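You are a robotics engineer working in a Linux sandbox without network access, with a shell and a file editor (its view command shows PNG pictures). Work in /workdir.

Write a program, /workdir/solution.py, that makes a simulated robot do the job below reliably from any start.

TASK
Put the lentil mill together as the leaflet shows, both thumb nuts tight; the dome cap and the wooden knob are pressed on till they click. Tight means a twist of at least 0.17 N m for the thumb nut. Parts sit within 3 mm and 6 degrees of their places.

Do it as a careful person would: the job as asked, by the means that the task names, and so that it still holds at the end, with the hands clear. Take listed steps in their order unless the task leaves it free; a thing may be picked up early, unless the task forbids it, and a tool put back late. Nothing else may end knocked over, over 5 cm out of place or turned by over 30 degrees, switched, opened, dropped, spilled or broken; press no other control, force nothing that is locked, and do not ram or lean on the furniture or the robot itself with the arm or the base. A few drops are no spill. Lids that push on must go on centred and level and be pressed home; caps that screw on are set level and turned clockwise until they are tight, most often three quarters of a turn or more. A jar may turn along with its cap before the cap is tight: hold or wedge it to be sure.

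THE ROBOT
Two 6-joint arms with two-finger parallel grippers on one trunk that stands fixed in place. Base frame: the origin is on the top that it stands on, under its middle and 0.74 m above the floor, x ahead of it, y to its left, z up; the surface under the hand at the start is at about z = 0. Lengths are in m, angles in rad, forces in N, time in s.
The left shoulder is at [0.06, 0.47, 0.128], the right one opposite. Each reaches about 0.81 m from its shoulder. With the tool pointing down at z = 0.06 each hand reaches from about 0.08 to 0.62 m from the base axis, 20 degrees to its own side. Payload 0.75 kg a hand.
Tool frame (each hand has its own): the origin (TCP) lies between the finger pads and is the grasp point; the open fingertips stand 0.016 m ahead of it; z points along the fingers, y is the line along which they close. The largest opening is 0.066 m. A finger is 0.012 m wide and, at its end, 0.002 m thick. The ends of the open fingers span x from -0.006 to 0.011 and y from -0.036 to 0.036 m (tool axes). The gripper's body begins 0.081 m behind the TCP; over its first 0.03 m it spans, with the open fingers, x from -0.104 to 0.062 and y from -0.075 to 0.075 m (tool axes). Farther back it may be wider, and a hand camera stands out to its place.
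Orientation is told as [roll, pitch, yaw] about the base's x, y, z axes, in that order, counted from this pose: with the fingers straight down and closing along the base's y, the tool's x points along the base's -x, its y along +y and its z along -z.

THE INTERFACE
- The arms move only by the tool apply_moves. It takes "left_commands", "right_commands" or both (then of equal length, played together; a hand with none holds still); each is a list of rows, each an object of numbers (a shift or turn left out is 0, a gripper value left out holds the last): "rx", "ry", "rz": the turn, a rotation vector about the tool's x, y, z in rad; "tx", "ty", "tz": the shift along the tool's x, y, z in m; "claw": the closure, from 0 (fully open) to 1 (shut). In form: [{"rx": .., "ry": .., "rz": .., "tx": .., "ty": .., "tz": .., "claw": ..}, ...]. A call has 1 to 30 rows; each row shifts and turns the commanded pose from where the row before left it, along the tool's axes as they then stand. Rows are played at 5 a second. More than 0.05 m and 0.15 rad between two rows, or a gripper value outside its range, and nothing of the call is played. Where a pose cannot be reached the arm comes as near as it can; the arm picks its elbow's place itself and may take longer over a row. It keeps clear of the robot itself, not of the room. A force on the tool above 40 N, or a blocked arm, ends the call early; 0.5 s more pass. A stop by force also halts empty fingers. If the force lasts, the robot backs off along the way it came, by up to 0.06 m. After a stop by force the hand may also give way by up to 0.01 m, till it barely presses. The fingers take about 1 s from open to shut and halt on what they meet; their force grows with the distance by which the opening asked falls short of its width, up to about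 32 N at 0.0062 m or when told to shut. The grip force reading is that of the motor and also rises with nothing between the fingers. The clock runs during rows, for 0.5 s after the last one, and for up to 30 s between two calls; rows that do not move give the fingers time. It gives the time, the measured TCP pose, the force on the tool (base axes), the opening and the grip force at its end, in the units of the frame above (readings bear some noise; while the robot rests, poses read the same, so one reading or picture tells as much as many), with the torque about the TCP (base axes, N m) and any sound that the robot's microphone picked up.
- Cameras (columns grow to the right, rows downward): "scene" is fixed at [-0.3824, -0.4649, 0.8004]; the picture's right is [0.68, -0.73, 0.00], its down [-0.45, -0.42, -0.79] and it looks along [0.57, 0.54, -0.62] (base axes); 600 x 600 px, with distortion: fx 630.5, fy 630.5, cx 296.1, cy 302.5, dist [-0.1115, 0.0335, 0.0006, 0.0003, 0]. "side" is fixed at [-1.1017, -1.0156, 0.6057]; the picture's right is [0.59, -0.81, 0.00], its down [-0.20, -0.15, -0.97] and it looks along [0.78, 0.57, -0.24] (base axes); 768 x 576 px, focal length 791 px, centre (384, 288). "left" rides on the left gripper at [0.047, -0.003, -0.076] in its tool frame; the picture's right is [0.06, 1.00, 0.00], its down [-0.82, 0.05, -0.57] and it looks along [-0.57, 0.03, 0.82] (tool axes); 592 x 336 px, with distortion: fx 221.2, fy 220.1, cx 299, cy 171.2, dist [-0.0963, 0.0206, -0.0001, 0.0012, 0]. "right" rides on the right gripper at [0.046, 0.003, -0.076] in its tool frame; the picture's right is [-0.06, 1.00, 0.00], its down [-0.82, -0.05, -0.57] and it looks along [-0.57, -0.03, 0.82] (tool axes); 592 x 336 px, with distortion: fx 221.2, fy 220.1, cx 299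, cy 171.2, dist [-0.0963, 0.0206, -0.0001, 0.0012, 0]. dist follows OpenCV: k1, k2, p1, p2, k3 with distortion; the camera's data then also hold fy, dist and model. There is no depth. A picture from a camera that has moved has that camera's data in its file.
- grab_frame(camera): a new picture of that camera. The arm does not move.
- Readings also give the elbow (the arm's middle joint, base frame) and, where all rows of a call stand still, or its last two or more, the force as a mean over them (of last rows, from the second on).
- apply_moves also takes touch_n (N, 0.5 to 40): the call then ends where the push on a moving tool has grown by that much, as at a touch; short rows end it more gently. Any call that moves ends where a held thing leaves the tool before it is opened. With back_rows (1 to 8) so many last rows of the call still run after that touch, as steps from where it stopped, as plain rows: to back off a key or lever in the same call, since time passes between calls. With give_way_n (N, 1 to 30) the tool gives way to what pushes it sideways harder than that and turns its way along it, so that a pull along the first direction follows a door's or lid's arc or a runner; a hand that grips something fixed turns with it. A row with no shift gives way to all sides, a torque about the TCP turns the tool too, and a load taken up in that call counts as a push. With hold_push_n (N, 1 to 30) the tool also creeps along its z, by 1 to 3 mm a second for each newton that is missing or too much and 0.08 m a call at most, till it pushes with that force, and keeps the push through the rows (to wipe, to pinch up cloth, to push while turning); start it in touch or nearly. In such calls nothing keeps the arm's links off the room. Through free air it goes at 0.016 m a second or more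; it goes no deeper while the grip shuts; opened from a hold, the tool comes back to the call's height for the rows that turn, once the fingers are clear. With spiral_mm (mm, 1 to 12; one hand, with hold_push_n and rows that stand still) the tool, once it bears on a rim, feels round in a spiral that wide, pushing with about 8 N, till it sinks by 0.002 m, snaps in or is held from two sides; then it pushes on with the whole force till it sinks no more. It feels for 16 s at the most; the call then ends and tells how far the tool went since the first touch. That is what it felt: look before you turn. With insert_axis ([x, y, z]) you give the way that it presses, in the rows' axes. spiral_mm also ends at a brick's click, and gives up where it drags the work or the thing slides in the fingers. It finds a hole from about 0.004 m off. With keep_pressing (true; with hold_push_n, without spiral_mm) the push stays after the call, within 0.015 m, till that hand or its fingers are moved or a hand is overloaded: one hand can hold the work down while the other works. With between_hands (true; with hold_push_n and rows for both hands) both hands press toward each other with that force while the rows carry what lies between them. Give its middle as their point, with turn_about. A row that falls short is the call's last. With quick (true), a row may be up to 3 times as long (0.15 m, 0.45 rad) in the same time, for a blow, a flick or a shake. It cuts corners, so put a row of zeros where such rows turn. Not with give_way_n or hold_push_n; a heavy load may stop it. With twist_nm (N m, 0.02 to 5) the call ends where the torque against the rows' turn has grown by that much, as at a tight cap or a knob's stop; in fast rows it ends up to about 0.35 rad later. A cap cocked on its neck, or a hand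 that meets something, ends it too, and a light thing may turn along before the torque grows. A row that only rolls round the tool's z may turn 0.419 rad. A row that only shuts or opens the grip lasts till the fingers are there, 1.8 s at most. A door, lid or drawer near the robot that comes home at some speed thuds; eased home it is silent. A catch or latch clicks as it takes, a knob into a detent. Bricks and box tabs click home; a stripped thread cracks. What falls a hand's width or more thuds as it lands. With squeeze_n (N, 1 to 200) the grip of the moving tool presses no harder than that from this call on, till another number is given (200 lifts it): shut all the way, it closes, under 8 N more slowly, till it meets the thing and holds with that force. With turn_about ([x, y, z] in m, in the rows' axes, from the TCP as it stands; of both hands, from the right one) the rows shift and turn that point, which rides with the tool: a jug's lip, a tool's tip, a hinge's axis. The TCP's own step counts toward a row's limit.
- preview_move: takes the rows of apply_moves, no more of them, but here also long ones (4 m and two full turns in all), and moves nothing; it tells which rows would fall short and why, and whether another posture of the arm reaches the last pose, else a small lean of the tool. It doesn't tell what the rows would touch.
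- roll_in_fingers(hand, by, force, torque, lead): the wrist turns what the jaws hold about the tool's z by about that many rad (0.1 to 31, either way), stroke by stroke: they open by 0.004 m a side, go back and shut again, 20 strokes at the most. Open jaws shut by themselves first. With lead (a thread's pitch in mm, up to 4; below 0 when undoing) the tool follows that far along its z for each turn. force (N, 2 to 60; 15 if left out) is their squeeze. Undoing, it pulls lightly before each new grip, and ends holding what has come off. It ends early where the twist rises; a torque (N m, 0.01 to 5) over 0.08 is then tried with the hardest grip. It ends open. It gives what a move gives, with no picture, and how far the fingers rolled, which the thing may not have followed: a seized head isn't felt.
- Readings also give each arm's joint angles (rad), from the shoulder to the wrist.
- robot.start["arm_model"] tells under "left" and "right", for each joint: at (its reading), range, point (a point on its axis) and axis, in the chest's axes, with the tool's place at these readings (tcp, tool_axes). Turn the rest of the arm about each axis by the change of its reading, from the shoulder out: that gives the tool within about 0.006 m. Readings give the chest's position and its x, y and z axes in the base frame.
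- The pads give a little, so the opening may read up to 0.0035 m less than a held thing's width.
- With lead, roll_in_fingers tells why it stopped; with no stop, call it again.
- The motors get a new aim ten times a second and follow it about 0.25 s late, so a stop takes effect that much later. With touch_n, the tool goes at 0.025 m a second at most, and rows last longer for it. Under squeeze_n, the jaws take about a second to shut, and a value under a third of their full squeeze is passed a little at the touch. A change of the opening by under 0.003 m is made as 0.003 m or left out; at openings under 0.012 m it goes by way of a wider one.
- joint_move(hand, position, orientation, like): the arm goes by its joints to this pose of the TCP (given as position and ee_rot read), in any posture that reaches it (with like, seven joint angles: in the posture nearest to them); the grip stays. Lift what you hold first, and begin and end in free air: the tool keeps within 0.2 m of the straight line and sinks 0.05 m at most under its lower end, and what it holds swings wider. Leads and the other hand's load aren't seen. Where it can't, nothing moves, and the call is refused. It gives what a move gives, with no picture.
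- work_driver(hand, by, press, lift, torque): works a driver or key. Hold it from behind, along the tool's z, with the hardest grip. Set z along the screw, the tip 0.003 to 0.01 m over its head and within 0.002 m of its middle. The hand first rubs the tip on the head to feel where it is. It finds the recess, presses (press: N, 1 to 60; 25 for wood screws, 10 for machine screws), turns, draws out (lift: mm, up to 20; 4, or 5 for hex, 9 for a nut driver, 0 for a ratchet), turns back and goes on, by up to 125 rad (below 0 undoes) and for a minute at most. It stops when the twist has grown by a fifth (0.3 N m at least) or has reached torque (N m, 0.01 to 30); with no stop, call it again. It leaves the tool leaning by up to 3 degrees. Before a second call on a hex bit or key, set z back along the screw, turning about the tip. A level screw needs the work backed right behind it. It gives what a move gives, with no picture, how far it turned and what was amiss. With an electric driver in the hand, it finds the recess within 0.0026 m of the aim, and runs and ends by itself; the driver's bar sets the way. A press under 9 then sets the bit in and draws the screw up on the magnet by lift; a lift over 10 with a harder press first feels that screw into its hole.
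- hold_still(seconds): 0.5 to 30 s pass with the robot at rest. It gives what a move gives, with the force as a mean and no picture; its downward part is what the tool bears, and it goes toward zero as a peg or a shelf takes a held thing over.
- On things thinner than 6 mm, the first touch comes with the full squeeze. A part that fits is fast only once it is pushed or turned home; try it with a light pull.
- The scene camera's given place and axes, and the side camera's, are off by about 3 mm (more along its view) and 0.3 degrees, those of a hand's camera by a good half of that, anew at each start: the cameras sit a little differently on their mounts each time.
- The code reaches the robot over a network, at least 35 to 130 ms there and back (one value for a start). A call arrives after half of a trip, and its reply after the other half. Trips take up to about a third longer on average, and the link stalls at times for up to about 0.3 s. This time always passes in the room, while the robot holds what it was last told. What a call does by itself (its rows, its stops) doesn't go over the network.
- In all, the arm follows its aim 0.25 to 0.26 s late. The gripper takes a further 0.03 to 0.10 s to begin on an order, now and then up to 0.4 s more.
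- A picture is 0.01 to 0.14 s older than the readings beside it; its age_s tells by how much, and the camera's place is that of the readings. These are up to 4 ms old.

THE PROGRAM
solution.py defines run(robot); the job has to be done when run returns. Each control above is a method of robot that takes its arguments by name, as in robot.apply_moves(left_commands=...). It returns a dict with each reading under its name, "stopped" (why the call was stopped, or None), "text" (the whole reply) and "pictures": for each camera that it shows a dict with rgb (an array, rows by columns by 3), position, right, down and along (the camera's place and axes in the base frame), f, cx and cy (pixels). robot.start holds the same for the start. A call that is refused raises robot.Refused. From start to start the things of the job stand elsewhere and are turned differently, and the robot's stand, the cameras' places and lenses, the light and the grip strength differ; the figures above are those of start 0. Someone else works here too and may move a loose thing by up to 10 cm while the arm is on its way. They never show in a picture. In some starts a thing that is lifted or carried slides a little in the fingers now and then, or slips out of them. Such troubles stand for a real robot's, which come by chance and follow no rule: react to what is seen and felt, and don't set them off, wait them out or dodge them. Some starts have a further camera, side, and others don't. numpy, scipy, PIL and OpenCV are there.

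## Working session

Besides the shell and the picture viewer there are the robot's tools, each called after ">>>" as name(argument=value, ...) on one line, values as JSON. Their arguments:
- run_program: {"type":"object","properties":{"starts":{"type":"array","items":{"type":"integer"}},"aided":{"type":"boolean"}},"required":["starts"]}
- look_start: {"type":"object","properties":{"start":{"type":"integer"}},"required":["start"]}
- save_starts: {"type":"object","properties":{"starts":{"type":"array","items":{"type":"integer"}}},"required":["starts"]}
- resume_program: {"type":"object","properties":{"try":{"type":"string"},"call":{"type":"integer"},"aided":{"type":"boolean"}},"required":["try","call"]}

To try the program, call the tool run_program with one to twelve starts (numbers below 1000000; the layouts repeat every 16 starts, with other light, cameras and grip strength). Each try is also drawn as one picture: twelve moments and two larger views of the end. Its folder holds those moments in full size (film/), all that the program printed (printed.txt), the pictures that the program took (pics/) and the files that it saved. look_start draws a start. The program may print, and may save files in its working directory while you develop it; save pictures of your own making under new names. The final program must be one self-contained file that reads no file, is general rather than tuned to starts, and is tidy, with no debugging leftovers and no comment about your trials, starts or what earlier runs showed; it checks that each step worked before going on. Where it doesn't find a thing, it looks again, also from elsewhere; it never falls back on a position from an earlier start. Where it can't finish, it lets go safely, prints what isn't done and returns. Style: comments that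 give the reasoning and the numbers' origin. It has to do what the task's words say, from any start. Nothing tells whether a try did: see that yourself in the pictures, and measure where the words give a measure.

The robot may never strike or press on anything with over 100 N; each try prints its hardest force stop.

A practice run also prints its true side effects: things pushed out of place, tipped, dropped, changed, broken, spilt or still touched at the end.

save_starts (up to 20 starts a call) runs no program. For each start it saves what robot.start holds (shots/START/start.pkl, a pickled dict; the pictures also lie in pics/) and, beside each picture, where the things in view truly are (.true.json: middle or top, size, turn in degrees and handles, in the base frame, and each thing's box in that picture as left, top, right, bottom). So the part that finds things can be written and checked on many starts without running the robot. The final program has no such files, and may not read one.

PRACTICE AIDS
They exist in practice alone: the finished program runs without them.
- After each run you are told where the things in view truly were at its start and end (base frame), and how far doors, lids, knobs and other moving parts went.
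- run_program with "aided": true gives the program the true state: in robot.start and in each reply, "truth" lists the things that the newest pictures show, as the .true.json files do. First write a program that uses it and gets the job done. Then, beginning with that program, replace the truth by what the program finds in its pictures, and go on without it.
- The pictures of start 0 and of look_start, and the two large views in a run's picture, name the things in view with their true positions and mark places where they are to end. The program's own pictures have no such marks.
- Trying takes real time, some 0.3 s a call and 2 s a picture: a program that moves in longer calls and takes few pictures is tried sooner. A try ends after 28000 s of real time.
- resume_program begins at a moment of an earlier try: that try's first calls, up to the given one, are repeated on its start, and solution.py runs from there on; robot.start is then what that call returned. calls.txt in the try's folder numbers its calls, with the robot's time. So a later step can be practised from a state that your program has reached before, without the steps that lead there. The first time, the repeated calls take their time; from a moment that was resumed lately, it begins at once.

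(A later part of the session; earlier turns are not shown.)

```bash
cd /workdir; echo == 74; sed -n '/DROPPED thumb/,$p' runs/028_start74/dev.txt | grep -v -E "tour|search|CHECK|arrive|ROUND" | cut -c1-200 | head -60
```

```text
== 74
   DROPPED thumb nut [223.3  43.   34.9]
found 3 crank(209,-183)0.70/0.4 collar(366,253)0.70/0.4 cap(195,-25)0.70/0.4 nut(242,-59)0.67/0.8 knob(265,-26)0.61/0.9 nut(261,39)0.57/1.5^180
  plan thumb nut 0.0 [array([  0. , -89.7]), array([  0. , -59.6])]
   #82 loose 0.64 146 [240.9 -55.8   1.9] -90  T[247, -58, 8] -71 0
   opening 21.9 23.7 24.4
   #83 held 0.7 85 [239.9 -55.8   2.1] -90 [-1.5  0.7 -0.1  0.6  0.1 -0.6] T[247, -58, 8] -72 0
   #84 held 0.67 88 [336.1 141.7 111.2] -60 [-0.1  0.1  0.  -0.  -2.3  0.1] T[345, 138, 118] -43 0
   #84 aim 0.48 200 [-0.6 -0.  -0.3 -0.4 -0.2 -0.4] 
   #85 held 0.65 88 [335.2 143.6 102.6] -60 [-0.   0.   0.  -0.3 -2.1  0.1] T[344, 140, 109] -42 0
   #85 aim 0.48 201 [-0.5  0.1 -0.2 -0.4 -0.1 -0.3] 
   settle 0 [0.6 0.7 1.1]
   settle 1 [ 0.4 -0.3  1.5]
   over [-0.3  0.1 12.7 -3.1  0.1 -5.2]
   dipped [ 0.2 -0.5  7.6  1.4  6.2 -6.3] [-1.2 -0.2  2.7] 
   rolled 5.564 0.13 [-2.9  1.2  1.6] 21.9 False
   settle 0 [ 1.  -0.   1.9]
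   regrip 0.12 [ 0.9 -0.1 -1.7] [ 4.6  7.5 -4.5]
   rolled 4.627 0.07 [-1.  -0.7  3.7] 22.8 False
   settle 0 [ 1.1 -1.4  2.9]
   settle 1 [ 1.1  1.1 -1. ]
   settle 2 [-1.   0.8  0.2]
   settle 3 [-0.3  0.4 -0.9]
   regrip 0.06 [-0.7  1.  -0.4] [1.6 2.9 2. ]
   rolled 3.691 0.13 [-2.   2.   2.7] 22.8 False
   settle 0 [0.9 0.4 1. ]
   regrip 0.09 [ 0.8  0.4 -0.1] [2.3 1.8 2.3]
   rolled 2.755 0.12 [ 0.2 -1.9  4.3] 22.1 False
   regrip 0.08 [-0.2  0.8  0.3] [ 3.2  4.  -4.8]
   rolled 1.817 0.09 [ 0.1 -0.2  3.6] 22.9 False
   regrip 0.1 [0.3 0.9 0.2] [ 5.1  2.7 -3.8]
   rolled 0.88 0.12 [ 1.2 -0.9  4.2] 22.5 False
   settle 0 [ 1.4 -0.4  1.3]
   settle 1 [-1.3  0.1  0.7]
   settle 2 [ 0.2 -0.4 -0.1]
   regrip 0.11 [-0.8  0.   0.5] [0.8 0.2 2.3]
   rolled -0.055 0.25 [-0.6  0.2  0.7] 21.9 False
   regrip 0.07 [ 0.3 -0.1  0.1] [-2.8 -3.7 -4.7]
   !! stopped in row 3 (left hand): the torque grew by the amount asked; the commanded pose is now the measured one
   rolled -0.093 -0.26 [-1.8  3.2 -1.8] 22.1 True
   settle 0 [ 0.8 -0.7  1.5]
   regrip 0.13 [-0.5  0.9 -2.1] [7.5 6.9 2.4]
   tighten 0.095 0.00 0.10 0.30 0.24 0.05 0.15 -0.04 
   rolled -0.283 0.06 [-4.4 -0.2  1.2] 18.7 True
   settle 0 [ 0.2 -0.3  1.6]
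   regrip 0.07 [ 0.3 -0.3  0.2] [-1.3  4.3  3.6]
   tighten 0.09 0.00 0.16 0.08 0.28 0.10 0.20 -0.14 
   rolled -0.473 -0.05 [-3.6 -1.1 -0.2] 19.9 True
   settle 0 [ 1.9 -1.7  2.3]
   settle 1 [-1.3  0.7  0.9]
   settle 2 [-0.4  1.8 -1.3]
   settle 3 [ 0.6  0.5 -0. ]
   regrip 0.1 [0.6 0.3 1.2] [-1.2 -1.9  0.7]
   tighten 0.095 0.00 0.14 0.07 0.29 0.04 0.19 -0.09 
STEP thumb nut loose 1 879.3
  shift wooden knob left 0 1.096 [160. 100.]
   #86 loose 0.69 145 [263.  -23.2   1. ] 0  T[270, -25, 15] 165 0
   #87 loose 0.65 145 [263.1 -22.7   0.9] 0  T[270, -25, 15] 165 0
   opening 25.0 26.6 25.1
   #88 held 0.53 102 [262.  -22.1   1. ] -1 [-1.7  0.6 -0.   0.3 -1.4 12. ] T[269, -24, 15] 165 0
   tight route -1.411
```

```bash
cd /workdir && wc -l src/*.py && cat src/i_hand.py
```

```text
   264 src/a_geom.py
   228 src/b_models.py
   285 src/c_vision.py
    83 src/d_kin.py
    84 src/e_rig.py
   238 src/f_arm.py
   225 src/g_plan.py
   428 src/h_find.py
   245 src/i_hand.py
   433 src/j_job.py
   204 src/k_steps.py
  2717 total


# ----------------------------------------------------------------------------
# Taking a part, and putting it down
# ----------------------------------------------------------------------------

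# A way to carry a part: the hand takes it by hold with the tool at grip (part's frame) and brings it to place.
Plan = namedtuple('Plan', 'strain arm hold grip place')
NO_PLAN = Plan(np.inf, None, None, None, None)


def easiest(*plans):
    return min(plans, key=lambda plan: plan.strain)


def headroom(kind, place, grip):
    """How far above its grip the hand waits: the fingertips 15 mm over the part."""
    return kind.top(place) - apply(place @ grip, FINGER_TIP)[:, 2].min() + 0.015


def headings(kind, up, count=12):
    """Poses all round in which a part rests at the origin with its direction up pointing up."""
    axis = np.cross(up, UP)
    R = turn(unit(axis + (0, 1e-9, 0)) * np.arctan2(np.linalg.norm(axis), up[2]))
    return [frame(yaw=yaw) @ kind.resting(R) for yaw in 2 * half_turn(count)]


def next_ups(kind, up):
    """The directions to turn up next, for a fallen part that has up pointing up: the hand can tip it by 95 degrees."""
    if up[2] > -0.15:
        return [UP]
    if kind is CRANK:
        # On its back, the fingers can't get at its pin; set down askew, it rolls onto its side.
        return [unit((up[0], side, -0.87)) for side in (-0.5, 0.5)]
    return [side for side in (turn((0, 0, t))[0] for t in 2 * half_turn(12)) if side @ up > -0.1]


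class Planner:
    """Weighs the ways to take one part, with everything else where it is now, and remembers what it has weighed."""

    def __init__(self, bench, part, more=()):
        self.bench, self.part, self.kind = bench, part, part.kind
        self.clutter, self.known = bench.clutter(part, more), {}

    def recall(self, weigh, arm, place, grip):
        key = weigh, arm, grip.hold, np.round(place @ grip.tool + 1e-7, 4).tobytes()
            self.known[key] = weigh(arm, place, grip)

    def on_table(self, arm, place, grip):
        # Across the drawer the jaws have only 5 mm to spare, which can't be helped.
        points = np.vstack([self.clutter, apply(place, self.kind.cloud)]) if grip.hold.width < 0.05 else self.clutter
        return self.bench.strain(arm, place @ grip.tool, grip.hold.jaws, points, headroom(self.kind, place, grip.tool))

    def on_mill(self, arm, place, grip):
        if self.kind is DRAWER:
            return max(self.bench.strain(arm, place @ frame((x, 0, 0)) @ grip.tool, FULL_OPENING, self.clutter, 0.04)
                       for x in (-0.095, -0.041))
        return self.bench.strain(arm, place @ grip.tool, grip.hold.width + 0.008, self.clutter,
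                                 WAYS_IN[self.kind][0] * MM + 0.015)

    def carry(self, arm, start, grips, ends, weigh_end, onward=None, best=NO_PLAN):
        """The easiest plan from start to one of ends, or best; onward gives the strain of what follows an end."""
        for grip in grips:
            if best.strain < grip.strain + 0.2:
                break
            first = grip.strain + self.recall(self.on_table, arm, start, grip)
            for end in ends if first < best.strain else ():
                strain = first + self.recall(weigh_end, arm, end, grip)
                if strain < best.strain:
                    best = easiest(best, Plan(strain + (onward(end) if onward else 0), arm, grip.hold, grip.tool, end))
        return best

    def to_seat(self, start, turns=None):
        """The left hand fits every part: the mill stands within its easy reach, but not within the right one's."""
        if not stands(start):
            return NO_PLAN
        seat = self.bench.rig.mill @ self.part.seat
        ends = [seat @ frame(yaw=t) for t in (self.kind.turns() if turns is None else turns)]
        if 'grips' not in self.known:
            self.known['grips'] = grips_for(self.kind, self.kind.holds[:1])
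        return self.carry(self.bench.left, start, self.known['grips'], ends, self.on_mill)

    def to_table(self, start, ups, spots, onward=None):
        """The easiest plan to bring the part to one of spots, the first ones rather, with one of ups pointing up."""
        ways = [(grips_for(self.kind, self.kind.holds, start[2, :3], up), headings(self.kind, up)) for up in ups]
        best = NO_PLAN
        for number, spot in enumerate(spots):
            if best.strain < 1 + 0.3 * number:
                break
            for grips, poses in ways:
                for arm in self.bench.arms:
                    best = self.carry(arm, start, grips, [frame(spot) @ pose for pose in poses], self.on_table, onward, best)
        return best

    def onward(self, place):
        """The strain of the move that would follow from place."""
        alike = place[:3, 3] if stands(place) and not self.kind.fold else place
        key = np.round(alike, 3).tobytes()
            self.known[key] = (self.to_seat(place) if stands(place) else self.to_table(
                place, next_ups(self.kind, place[2, :3]), [place[:3, 3] * (1, 1, 0)])).strain

    def shift(self, shunned=None):
        """The easiest plan to set the part where it can be taken on from; a fallen one is tipped if that can be done."""
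        start, spots = self.part.place, self.bench.spots(self.part)
        if shunned:
            spots = [spot for spot in spots if np.linalg.norm(spot - shunned.place[:3, 3]) > 0.1]
        plan = NO_PLAN if stands(start) else self.to_table(start, next_ups(self.kind, start[2, :3]), spots[:8])
        return plan if plan.strain < 4 else easiest(plan, self.to_table(start, [start[2, :3]], spots, self.onward))


class Handling(Finder):
    """Picking up and setting down, each checked by eye and by the fingers' opening."""

    def lane(self):
        """The table that the drawer and the fingers on its sides pass over."""
        return apply(self.rig.mill, lattice((-0.175, -0.062), (-0.042, 0.042), 0.0, 0.006))

    def spots(self, part):
        """Free places on the table, those nearest to the middle between the arms first."""
        keep_lane = part.kind is not DRAWER and self.part(DRAWER).state != 'fitted'
        clutter = self.clutter(part, [self.lane()] if keep_lane else [])
        tree = cKDTree(clutter[clutter[:, 2] < 0.13, :2])
        places = lattice((0.14, 0.46), (-0.12, 0.42), 0.0, 0.02)
        radius = np.hypot(*apply(part.kind.resting(part.place[:3, :3]), part.kind.cloud).T[:2]).max()
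        spare = tree.query(places[:, :2])[0] - radius
        cost = np.linalg.norm(places - (0.22, 0.04, 0), axis=1) - 2 * np.minimum(spare, 0.05)
        spots = []
        for index in np.argsort(cost):
            if spare[index] > 0.012 and all(np.linalg.norm(places[index] - spot) > 0.035 for spot in spots):
                spots.append(places[index])
        return spots[:25]

    def sight_loose(self, shot, part, reach):
        """Where a part on the table is, within reach px of where it was thought to be; None if it isn't there."""
        kind = part.kind
        turns = half_turn(8) / 2 if kind.fold == 4 else half_turn(12) if kind is RING else (0,)
        guesses = [part.place @ frame(yaw=t) for t in turns]
        if kind.fold in (1, 2) or not stands(part.place):
            guesses += [nudge(part.place, np.r_[0, 0, 0, 0, 0, t]) for t in (-0.15, 0.15)]
        sight = self.sight_on_table(shot, kind, guesses, 0.02, reach)
        log_sight('loose', part, sight, shot)  # DEV
        if not sight or sight.score < 0.36:
            return None
        return part.alike(upright(sight.place) if stands(part.place) else sight.place)

    def sight_lugs(self, shot, pose, others):
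        """The ring may have turned about its own axis in the fingers, which only its lugs tell."""
        others, info = others + [(RING_BODY, pose)], belief(shot, 0.0002, (0.002, 0.002, 0.03), pose[:3, :3].T)
        sights = [Sight(shot, RING_LUGS, pose @ frame(yaw=t), info, others=others, reaches=(2, 2))
                  for t in (0, -0.05, 0.05, -0.1, 0.1, -0.15, 0.15, -0.2, 0.2)]
        best = max(sights, key=lambda sight: sight.score)
        log('   turned', sights[0].score, best.score, best.count)  # DEV
        return best.pose if best.score > max(0.4, sights[0].score + 0.15) else pose

    def sight_held(self, shot, arm, first=False):
        """Corrects the held part's pose in the hand."""
        mount, model, others = self.rig.mount(arm.side), arm.held.kind.model, self.screens(shot, arm.held)
        spread = ((0.0012, 0.0006, 0.001), (0.005, 0.005, 0.1)) if first else ((0.001, 0.0005, 0.0005), (0.005, 0.008, 0.03))
        sight = Sight(shot, model, inverse(mount) @ arm.grip, belief(shot, *spread, mount[:3, :3]), others=others)
        # It may also have slid down in the fingers, or turned between them. Such a looser fit
        # scores up to 0.11 better by chance alone, and 0.3 or more when the part has moved.
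        pads = frame((0.002, 0, 0.009))
        guesses = [shot.tool @ frame((0, 0, slide)) @ pads @ frame(R=turn((0, t, 0))) @ inverse(pads) @ arm.grip
                   for slide in (-0.004, 0, 0.004, 0.008) for t in (0, -0.12, 0.12, -0.24, 0.24)]
        slid = seek(shot, model, guesses, belief(shot, (0.003, 0.0005, 0.003), (0.005, 0.1, 0.03), mount[:3, :3]),
                    5, others, 5)
        if slid and slid.score > sight.score + 0.13:
            log('   SLID', sight.score)  # DEV
            sight = slid
        if arm.held.kind is RING:
            sight.pose = self.sight_lugs(shot, sight.pose, others)
        log_sight('held', arm.held, sight, shot, gap(mount @ sight.pose, arm.grip) * 1e3)  # DEV
        if sight.score > 0.3:
            arm.grip = mount @ sight.pose

    def close_on(self, arm, part, place, hold, grip):
        """From just above a part at place, brings the tool to grip (part's frame) and closes the fingers."""
        arm.arrive(place @ grip, 0.005 * UP)
        arm.fingers(0.0)
        log('   opening', arm.opening * 1e3, hold.width * 1e3, arm.reply[arm.side + '_finger_force'])  # DEV
        if not hold.fits(arm.opening):
            if part.state == 'loose':
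                part.lose()
            arm.fingers(hold.jaws)
            raise Trouble('the fingers did not close on the %s' % part.kind.name)
        # The fingers have centred it; it still stands where it did, which tells its height and its lean.
        arm.held, arm.hold, arm.grip, part.state = part, hold, inverse(arm.pose) @ place, 'held'
        arm.grip[:3, 3] -= (0, apply(arm.grip, hold.point)[1], 0)

    def grasp(self, arm, *how):
        self.close_on(arm, *how)
        self.sight_held(arm.look(), arm, first=True)

    def take(self, part, plan):
        """Picks up a loose part. Returns False, with the part's place corrected, if it lies otherwise than planned."""
        arm, planned, rise = plan.arm, part.place, headroom(part.kind, part.place, plan.grip)
        self.make_way(arm)
        self.travel(arm, lifted(planned @ plan.grip, rise), plan.hold.jaws)
        for reach in (24, 8):
            place = self.sight_loose(arm.look(), part, reach)
            if place is None:
                part.state = 'missing'
                raise Trouble('the %s is not where it was' % part.kind.name)
            self.put(part, part.kind.grounded(place, planned))
            if np.hypot(*gap(place, planned)[:2]) > 0.012 or abs(gap(place, planned)[5]) > 0.15:
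                return False
            over = lifted(place @ plan.grip, rise)
            if np.hypot(*gap(over, arm.pose)[:2]) < 0.004 and abs(gap(over, arm.pose)[5]) < 0.05:
                break
            arm.glide(over, rest=2)
        self.grasp(arm, part, place, plan.hold, plan.grip)
        arm.glide(lifted(arm.pose, 0.03), rest=0)
        return True

    def let_go(self, arm, state, play=0.008):
        """Opens the fingers a little and draws the hand straight up."""
        part = arm.held
        part.place = arm.pose @ arm.grip
        arm.relax()
        arm.fingers(min(FULL_OPENING, arm.hold.width + play))
        arm.held, part.state = None, state
        self.rise_clear(arm)

    def set_down(self, arm, place):
        """Stands the held part on the table."""
        part = arm.held
        self.travel(arm, lifted(place, 0.025) @ inverse(arm.grip))
        self.sight_held(arm.look(), arm)
        arm.glide(lifted(place, -0.002) @ inverse(arm.grip), speed=0.03)
        log('   set down', gap(place, arm.pose @ arm.grip) * 1e3)  # DEV
        self.let_go(arm, 'loose', play=0.012)
        part.place = part.kind.grounded(part.place, place)
        if part.tumbled:
            part.lose()   # it may have rolled, or fallen over again

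    def put_aside(self, arm):
        """Sets the held part down wherever there is room, the same way up as it was taken."""
        part, grip = arm.held, Grip(0, arm.hold, inverse(arm.grip))
        planner, poses = Planner(self, part), headings(part.kind, UP if stands(part.place) else part.place[2, :3])
        places = [frame(spot) @ pose for spot in self.spots(part) for pose in poses]
        self.set_down(arm, min(places, key=lambda place: planner.on_table(arm, place, grip)))
```

```bash
cd /workdir && cat src/k_steps.py && cat src/g_plan.py
```

```text
# ----------------------------------------------------------------------------
# The job, step by step, and what to do after a mishap
# ----------------------------------------------------------------------------

ROUNDS = 24   # moves and mishaps allowed for one step


class Job(Fitting):

    first_shots = ()   # those of the calibration, which also serve the first search

    def shift(self, part, plan):
        log('  shift', part.kind.name, plan.arm.side, part.kind.holds.index(plan.hold), plan.strain, plan.place[:2, 3] * 1e3)  # DEV
        if self.take(part, plan):
            self.set_down(plan.arm, plan.place)

    def in_lane(self, part):
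        if part.kind is DRAWER or self.part(DRAWER).state == 'fitted':
            return False
        return cKDTree(self.lane()[:, :2]).query(part.cloud[:, :2])[0].min() < 0.006

    def hemmed_in(self, part):
        """Whether the parts still to be fitted before it would leave no good way to take a loose part."""
        coming = [apply(self.rig.mill @ other.seat, other.kind.cloud) for other in self.parts[:self.parts.index(part)]]
        grips = [grip for grip in grips_for(part.kind, part.kind.holds[:1], *[part.place[2, :3]] * 2) if grip.strain < 0.7]

        def within_reach(planner):
            return any(planner.on_table(arm, part.place, grip) < 1.5 for grip in grips for arm in self.arms)

        return not within_reach(Planner(self, part, coming)) and within_reach(Planner(self, part))

    def free(self, part):
        """Shifts a neighbour of a part that the fingers can't get at."""
        gaps = {other: cKDTree(part.cloud[:, :2]).query(other.cloud[:, :2])[0].min()
                for other in self.those('loose') if other is not part}
        for other in sorted(gaps, key=gaps.get):
            plan = Planner(self, other).shift(part) if gaps[other] < 0.04 else NO_PLAN
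            if plan is not NO_PLAN:
                return self.shift(other, plan)
        part.lose()   # it may not lie as it seemed to
        raise Trouble('no grip suits the %s' % part.kind.name)

    def fetch(self, part):
        """One move toward having a loose part in the left hand: it may first be shifted, and so may others."""
        for other in self.those('loose'):
            if other is not part and (self.in_lane(other) or self.hemmed_in(other)):
                plan = Planner(self, other).shift()
                if plan is not NO_PLAN:
                    return self.shift(other, plan)
                if self.in_lane(other):
                    return self.free(other)
        planner = Planner(self, part)
        plan = planner.to_seat(part.place)
        # The spindle is safest in its block: on the table it has only its journal to stand on.
        reluctance = 4.0 if part.kind is SPINDLE else 0.5
        if plan.strain > reluctance + 0.7:
            detour = planner.shift()
            if detour.strain + reluctance < plan.strain:
                return self.shift(part, detour)
        if plan is NO_PLAN:
            return self.free(part)
        log('  plan', part.kind.name, plan.strain, [np.degrees(Rotation.from_matrix((p @ plan.grip)[:3, :3] @ HAND_DOWN).as_euler('xyz'))[1:] for p in (part.place, plan.place)])  # DEV
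        if self.take(part, plan):
            part.seat, part.on_stud = inverse(self.rig.mill) @ plan.place, False
            self.left.heard = self.right.heard = ''

    def seat_part(self, place):
        """Takes the held part from its first close fit to its place."""
        way = {NUT: self.screw_on, CAP: self.press_on, KNOB: self.set_knob}.get(self.left.held.kind, self.slide_down)
        way(self.left, place)

    def sight_perched(self, shot, part):
        """Fits a part that is on its spindle or stud, at whatever height and heading it rests there."""
        kind, place = part.kind, self.rig.mill @ part.seat
        levels = np.array((0, 3, 6) + WAYS_IN[kind][1]) * MM
        turns = wrap(np.arange(0, 2 * np.pi / kind.fold, 0.1), 2 * np.pi / kind.fold) if kind.fold else (0,)
        # Below its last close fit it can only be headed the right way, unless the spindle has turned with it.
        guesses = [lifted(place, level) @ frame(yaw=t) for level in levels
                   for t in (turns if level >= levels[-1] or kind in (CONE, CRANK) else (0,))]
        return seek(shot, kind.model, guesses, belief(shot, (0.0008, 0.0008, 0.003), (0.02, 0.02, 0.1)), 2,
                    self.screens(shot, part), 6)

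    def take_up_again(self, part):
        """Looks at a part that was left on the mill, and goes on with it if it is not home."""
        arm, kind, place = self.left, part.kind, self.rig.mill @ part.seat
        plan = Planner(self, part).to_seat(place, (0,))
        if plan is NO_PLAN:
            raise Trouble('no grip suits the %s where it is' % kind.name)
        self.make_way(arm)
        self.travel(arm, lifted(place @ plan.grip, WAYS_IN[kind][0] * MM + 0.015), plan.hold.jaws)
        shot = arm.look()
        sight = self.sight_perched(shot, part)
        log_sight('loose', part, sight, shot, sight and gap(sight.place, place) * 1e3)  # DEV
        if not sight or sight.score < 0.42:
            part.lose()
            raise Trouble('the %s is not on the mill' % kind.name)
        part.place = place
        part.place = part.alike(sight.place)
        off = gap(part.place, place)
        if kind not in (NUT, CAP) and off[2] < HOME_GAP and np.hypot(*off[3:5]) < JAMMED:
            part.state, part.place = 'fitted', place @ frame(yaw=off[5] * (kind is CRANK))
            return
        arm.glide(lifted(upright(part.place) @ plan.grip, 0.02))
        self.grasp(arm, part, upright(part.place), plan.hold, plan.grip)
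        if np.hypot(*gap(arm.pose @ arm.grip, place)[3:5]) > JAMMED and not part.on_stud:
            raise Trouble('the %s is askew' % kind.name)
        if not part.on_stud:
            arm.dip(0.004)
        self.seat_part(place)

    def take_stock(self):
        """After a mishap: notes what has left the fingers, and gets the hands free and into free air."""
        for arm in self.arms:
            part = arm.held
            if part:
                arm.relax()
                arm.fingers(0.0)
                place = self.rig.mill @ part.seat
                if arm.opening > 0.001:
                    self.sight_held(arm.look(), arm)
                else:
                    arm.held, part.place = None, arm.pose @ arm.grip
                    part.lose()
                    log('   DROPPED', part.kind.name, part.place[:3, 3] * 1e3)  # DEV
                    if np.hypot(*gap(part.place, place)[:2]) < (0.08 if part.kind is DRAWER else 0.01):
                        part.place = part.place if part.kind is DRAWER else place
                        part.state, self.crank_seen = 'perched', False
            self.rise_clear(arm)
            if arm.held:
                self.put_aside(arm)   # on the table it stands level again, and can be taken afresh

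    def advance(self, part):
        """Does the next thing that the step with this part calls for."""
        if part.state == 'held' and part.kind is DRAWER:
            self.slide_in(self.left)
        elif part.state == 'held':
            self.seat_part(self.lower(self.left))
        elif self.those('missing'):
            shots, self.first_shots = self.first_shots, ()
            self.search(shots)
        elif part.kind is KNOB and not self.crank_seen:
            self.survey_crank()
        elif part.kind is KNOB and abs(self.swing()) > CRANK_PLAY:
            self.turn_crank()
        elif part.state == 'loose':
            self.fetch(part)
        else:
            {DRAWER: self.push_drawer, KNOB: self.pinch_knob}.get(part.kind, self.take_up_again)(part)

    def prepare(self):
        for arm in self.arms:
            arm.anchor(arm.home)
        self.find_furniture()
        self.first_shots = self.calibrate(self.right) + self.calibrate(self.left)
        for shot in self.first_shots:
            self.rig.place(shot)
        self.refine_leaflet(self.first_shots)
        log_rig(self)  # DEV

    def assemble(self):
        rounds, troubled = dict.fromkeys(self.parts, 0), False
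        while len(self.those('fitted')) < len(self.parts):
            part = next(part for part in self.parts if part.state != 'fitted')
            rounds[part] += 1
            if rounds[part] > ROUNDS:
                raise Trouble('too many mishaps with the %s' % part.kind.name)
            log_round(self, part, rounds[part], troubled)  # DEV
            try:
                if troubled:
                    self.take_stock()
                troubled = False
                self.advance(part)
            except (Trouble, self.robot.Refused) as trouble:
                log('TROUBLE', str(trouble)[:200], [f'{f.name}:{f.lineno}' for f in traceback.extract_tb(trouble.__traceback__)][1:])  # DEV
                print('Mishap with the %s: %s' % (part.kind.name, str(trouble).partition(';')[0]))
                rounds[part] += ROUNDS // 3 * isinstance(trouble, NotFound)
                troubled = True
            if 'pop' in self.left.heard + self.right.heard and self.part(CAP).state == 'fitted':
                # The cap has been prised off its catch.
                self.part(CAP).state, self.left.heard, self.right.heard = 'perched', '', ''

    def withdraw(self):
        """Leaves the hands empty and clear of everything, as far as that can be done safely."""
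        for action in (self.take_stock, lambda: self.make_way(self.left), lambda: self.make_way(self.right)):
            try:
                action()
            except (Trouble, self.robot.Refused) as trouble:
                print('On withdrawing: %s' % trouble)


def run(robot):
    robot = Counted(robot)  # DEV
    job = Job(robot)
    try:
        job.prepare()
        job.assemble()
    except (Trouble, robot.Refused) as trouble:
        print('Giving up: %s' % trouble)
    finally:
        job.withdraw()
    undone = [part.kind.name for part in job.parts if part.state != 'fitted']
    print('Not fitted: ' + ', '.join(undone) if undone else 'The mill is put together.')


# ----------------------------------------------------------------------------
# Room for the hand, and ways to hold a part
# ----------------------------------------------------------------------------

def hull_planes(corners):
    return np.unique(ConvexHull(np.array(corners) * MM).equations.round(6), axis=0)


def box_corners(x, y, z):
    return [(a, b, c) for a in x for b in y for c in z]


# Convex pieces of the gripper (mm, tool's frame; a finger's y counts outward from its pad).
FINGER_TIP = np.array([(-4, 0, 16), (8, 0, 16)]) * MM
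FINGER_SOLIDS = [hull_planes(box_corners((-4, 8), (0, 2.5), (16.5,)) + box_corners((-6, 11), (0, 5), (6,))
                             + box_corners((-22, 18), (0, 32), (-44,))),
                 hull_planes(box_corners((-22, 25), (0, 33), (-44,)) + box_corners((-27, 25), (0, 51), (-52, -81)))]
# The fingers' rail, the wrist, a bracket on one side and the camera on the other.
BODY = [box_corners((-30, 28), (-76, 76), (-80, -112)), box_corners((-34, 34), (-34, 34), (-112, -230)),
        box_corners((-106, 0), (-28, 28), (-98, -160)), box_corners((28, 66), (-20, 20), (-66, -100))]
BODY_CORNERS, BODY_SOLIDS = np.vstack(BODY) * MM, [hull_planes(corners) for corners in BODY]


def outside(planes, points):
    """At least how far the nearest of points (3 by n) lies outside a convex solid."""
    return (planes[:, :3] @ points + planes[:, 3:]).max(0).min(initial=1.0)


def room(tool, opening, points, load=None):
    """The least gap between points and the hand at tool; load is a held part's hull in the tool's frame."""
    local = tool[:3, :3].T @ (points - tool[:3, 3]).T
    local = local[:, (local[0] ** 2 + local[1] ** 2 < 0.15 ** 2) & (local[2] < (0.04 if load is None else 0.13))]
    folded = np.array([local[0], np.abs(local[1]) - opening / 2, local[2]])
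    gaps = [outside(planes, folded) for planes in FINGER_SOLIDS] + [outside(planes, local) for planes in BODY_SOLIDS]
    gaps.append(apply(tool, BODY_CORNERS)[:, 2].min())   # the table
    return min(gaps + ([] if load is None else [outside(load, local)]))


def grip_pose(hold, spin, pitch, floors=()):
    """The tool in the part's frame, with the point of hold 7 mm up from the fingertips.

    These stay above each of floors, given as a normal and a height along it, or else above that of hold.
    """
    R = hand_axes(spin, pitch)
    tool = frame(hold.point - R @ (hold.ahead, 0, 9 * MM), R)
    tips = np.vstack([FINGER_TIP + (0, side * (hold.jaws / 2 + 2.5 * MM), 0) for side in (-1, 1)])
    for normal, height in floors or [(UP, hold.floor)]:
        way = normal - R[:, 1] * (normal @ R[:, 1])   # the part stays midway between the fingers
        tool[:3, 3] += way * max(0.0, height - (apply(tool, tips) @ normal).min()) / (way @ normal)
    return tool


Grip = namedtuple('Grip', 'strain hold tool')
LEAN_COST = 3.0   # strain per rad of the hand's lean


def grips_for(kind, holds, before=UP, after=UP):
    """The grips, easiest first, for a part whose direction before points up when it is taken, and after when it is left.

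    To tip it, the hand leans half that turn one way at first, and as far the other way in the end.
    """
    grips = []
    for hold in holds:
        floors = [(UP, hold.floor) if up[2] > 0.95 else (up, (kind.cloud @ up).min() + 2 * MM) for up in (before, after)]
        for spin in hold.spins:
            ups = np.array([before, after]) @ turn((0, 0, spin))
            askew = np.abs(ups[:, 1]).max()   # of the closing axis; it is best level
            for lean in hold.leans if askew < (0.55 if kind is CRANK else 0.2) else ():
                tool = grip_pose(hold, spin, np.arctan2(*ups.sum(0)[::2]) + lean, floors)
                strain = LEAN_COST * (abs(lean) + askew) + hold.across * abs(np.sin(spin)) + (hold is not holds[0])
                grips.append(Grip(strain, hold, tool))
    return sorted(grips, key=lambda grip: grip.strain)


# The robot's camera post stands on the base's origin and leans back.
POST = np.array([(r * np.cos(a) - 0.2 * z, r * np.sin(a), z) for a in np.arange(0, 6.2, np.pi / 8)
                 for r, z in [(0.055, 0.02), (0.055, 0.04)] + [(0.03, z) for z in np.arange(0.06, 0.5, 0.02)]])

LEAFLET_CLOUD = np.array([np.array(LEAFLET_SIZE) * (s, y, s) for s in np.linspace(0, 1, 28)
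                          for y in np.linspace(-1, 1, 35)]) * MM
MILL_CLOUD = np.vstack([MILL.cloud(), lattice((FRONT * MM, -FRONT * MM), (-0.085, 0.085), DECK * MM)])
BLOCK_CLOUD = BLOCK.cloud()
# Another job's tools and boxes lie at the right, from 0.37 m beside the mill on; none is over 0.06 m high.
NEIGHBOURS = lattice((-0.2, 0.2), (-0.45, -0.37), 0.06, 0.015)
WALL_Y = 0.50   # the room's wall, from the mill, less a margin


class Part:
    """One of the parts. seat is where it belongs in the mill's frame, place where it is or last was."""

    def __init__(self, kind, seat):
        self.kind, self.seat, self.place = kind, seat, None
        self.state = 'missing'   # or 'loose' on the table, 'held', 'perched' on the mill but not home, 'fitted'
        self.on_stud = False     # a nut's thread has been started
        self.tumbled = False     # it may have fallen over

    def lose(self):
        self.state, self.tumbled = 'missing', True

    @property
    def cloud(self):
        return apply(self.place, self.kind.cloud)

    def alike(self, place):
        """Of the poses that look like place, the one that is headed most like the part's own."""
        turned = yaw_of(inverse(place) @ self.place)
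        return place @ frame(yaw=turned - wrap(turned, 2 * np.pi / self.kind.fold) if self.kind.fold else turned)


class Bench:
    """What stands where, and how the arms get about among it."""

    def __init__(self, robot):
        self.robot, self.rig = robot, Rig(robot.start)
        self.arms = self.left, self.right = [Arm(robot, side, self.rig) for side in SIDES]
        self.parts, self.leaflet, self.block = [Part(*step) for step in STEPS], None, None

    def part(self, kind):
        return next(part for part in self.parts if part.kind is kind)

    def those(self, *states):
        return [part for part in self.parts if part.state in states]

    def unseen_height(self):
        """How high the parts stand whose places are not known."""
        return max([0.0] + [part.kind.top(rest) + 0.005 for part in self.those('missing') for rest in part.kind.rests])

    def clutter(self, without=None, more=()):
        """Points on everything but the part without, which has room around it even among the neighbours."""
        neighbours = apply(self.rig.mill, NEIGHBOURS)
        if without is not None and without.state == 'loose':
            neighbours = neighbours[cKDTree(without.cloud[:, :2]).query(neighbours[:, :2])[0] > 0.03]
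        clouds = [apply(self.rig.mill, MILL_CLOUD), neighbours, POST, *more]
        clouds += [part.cloud for part in self.those('loose', 'perched', 'fitted') if part is not without]
        if self.leaflet is not None:
            clouds.append(apply(self.leaflet, LEAFLET_CLOUD))
        if self.block is not None:
            clouds.append(apply(self.block, BLOCK_CLOUD))
        return np.vstack(clouds)

    def off_wall(self, arm, q, tool):
        """The upper arm (0.3 m long, some 0.06 by 0.1 m thick) leans back toward the wall when the hand is near."""
        elbow = arm.chain.shoulder[1] + (0.3 * np.sin(-q[1]) + 0.03) * np.sin(q[0]) + 0.05 * abs(np.cos(q[0]))
        return self.rig.mill[1, 3] + WALL_Y - max(elbow, apply(tool, BODY_CORNERS)[:, 1].max() + 0.005)

    def strain(self, arm, tool, opening, clutter, rise):
        """How ill a pose suits, with a straight way up by rise: 0 at best, infinite if it can't be had."""
        q, above = arm.rough(tool), arm.rough(lifted(tool, rise))
        if q is None or above is None or min(self.off_wall(arm, q, tool), self.off_wall(arm, above, tool)) < 0:
            return np.inf
        # What lies lower than the fingertips is no matter.
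        clutter = clutter[clutter[:, 2] > apply(tool, FINGER_TIP)[:, 2].min() - 1.2 * MM]
        gaps = 1.0
        for share in (0, 0.5, 1):
            gaps = min(gaps, room(lifted(tool, rise * share), opening, clutter))
            if gaps < 1.5 * MM:
                return np.inf
        return 3 * max(0.0, 1 - gaps / 0.009) ** 2 + 0.02 * q[5] ** 4 + 5 * max(0.0, 0.8 - above[2])

    def cruising(self, arm, q):
        """A posture high over everything, near the readings q."""
        x, y, _ = arm.chain.shoulder
        reach = np.clip(np.hypot(*(self.rig.tool(arm.side, q)[:2, 3] - (x, y))), 0.35, 0.46)
        return np.r_[q[0], arm.rough(frame((x + reach, y, 0.25), hand_axes()))[1:5], q[5]]

    def route(self, arm, goal, opening):
        """Stops (joint readings) on a free way to the readings goal."""
        clutter, load = self.clutter(), None
        if arm.held:
            corners = apply(arm.grip, arm.held.kind.cloud)
            load = ConvexHull(corners).equations

        def freedom(q):
            tool = self.rig.tool(arm.side, q)
            low = apply(tool, corners if arm.held else FINGER_TIP)[:, 2].min() - self.unseen_height()
            return min(room(tool, opening, clutter, load), low, self.off_wall(arm, q, tool) + 0.02)

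        def detours(q):
            up = arm.rough(lifted(self.rig.tool(arm.side, q), 0.04))
            high = self.cruising(arm, q)
            return [way for way in ([], [up], [high], [up, high]) if all(stop is not None for stop in way)]

        ends = [(self.rig.tool(arm.side, q)[:3, 3], freedom(q)) for q in (arm.q, goal)]
        ways = [out + back[::-1] + [goal] for out in detours(arm.q) for back in detours(goal)]
        best = (-np.inf, None)
        for way in sorted(ways, key=lambda way: np.abs(np.diff([arm.q] + way, axis=0))[:, :3].sum() + 0.01 * len(way)):
            spare = np.inf
            for a, b in zip([arm.q] + way, way):
                for q in np.linspace(a, b, 2 + int(np.abs(b - a).max() / 0.04))[1:]:
                    if spare > best[0]:
                        # 20 mm all the way, but near an end no more than there is at that end.
                        at = self.rig.tool(arm.side, q)[:3, 3]
                        wanted = min([0.02] + [free - 0.002 + 0.2 * np.linalg.norm(at - end) for end, free in ends])
                        spare = min(spare, freedom(q) - wanted)
            if spare >= 0:
                return way
            best = max(best, (spare, way), key=lambda pair: pair[0])
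        log('   tight route', best[0] * 1e3)  # DEV
        if best[0] < -0.012:
            raise Trouble('no free way for the hand')
        return best[1]

    def travel(self, arm, tool, width=None):
        goal = tool if tool.ndim == 1 else arm.need(tool)
        arm.anchor()
        arm.swing(self.route(arm, goal, max(arm.opening, width or 0)), width=width)

    def make_way(self, arm):
        """Sends the other arm home."""
        other = self.right if arm is self.left else self.left
        if np.abs(other.q - other.home).max() > 0.05:
            self.travel(other, other.home)

    def rise_clear(self, arm):
        """Draws the hand, and what it holds, straight up from among the things beside it."""
        tool, clutter = arm.pose, self.clutter()
        lowest = np.vstack([FINGER_TIP] + ([apply(arm.grip, arm.held.kind.cloud)] if arm.held else []))
        beside = clutter[np.hypot(*(clutter[:, :2] - tool[:2, 3]).T) < 0.04, 2]
        rise = min(0.12, beside.max(initial=self.unseen_height()) + 0.012 - apply(tool, lowest)[:, 2].min())
        while rise > 0.002 and arm.rough(lifted(tool, rise), 0.0) is None:
            rise -= 0.01
        if rise > 0.002:
            arm.glide(lifted(tool, rise), rest=0)
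```

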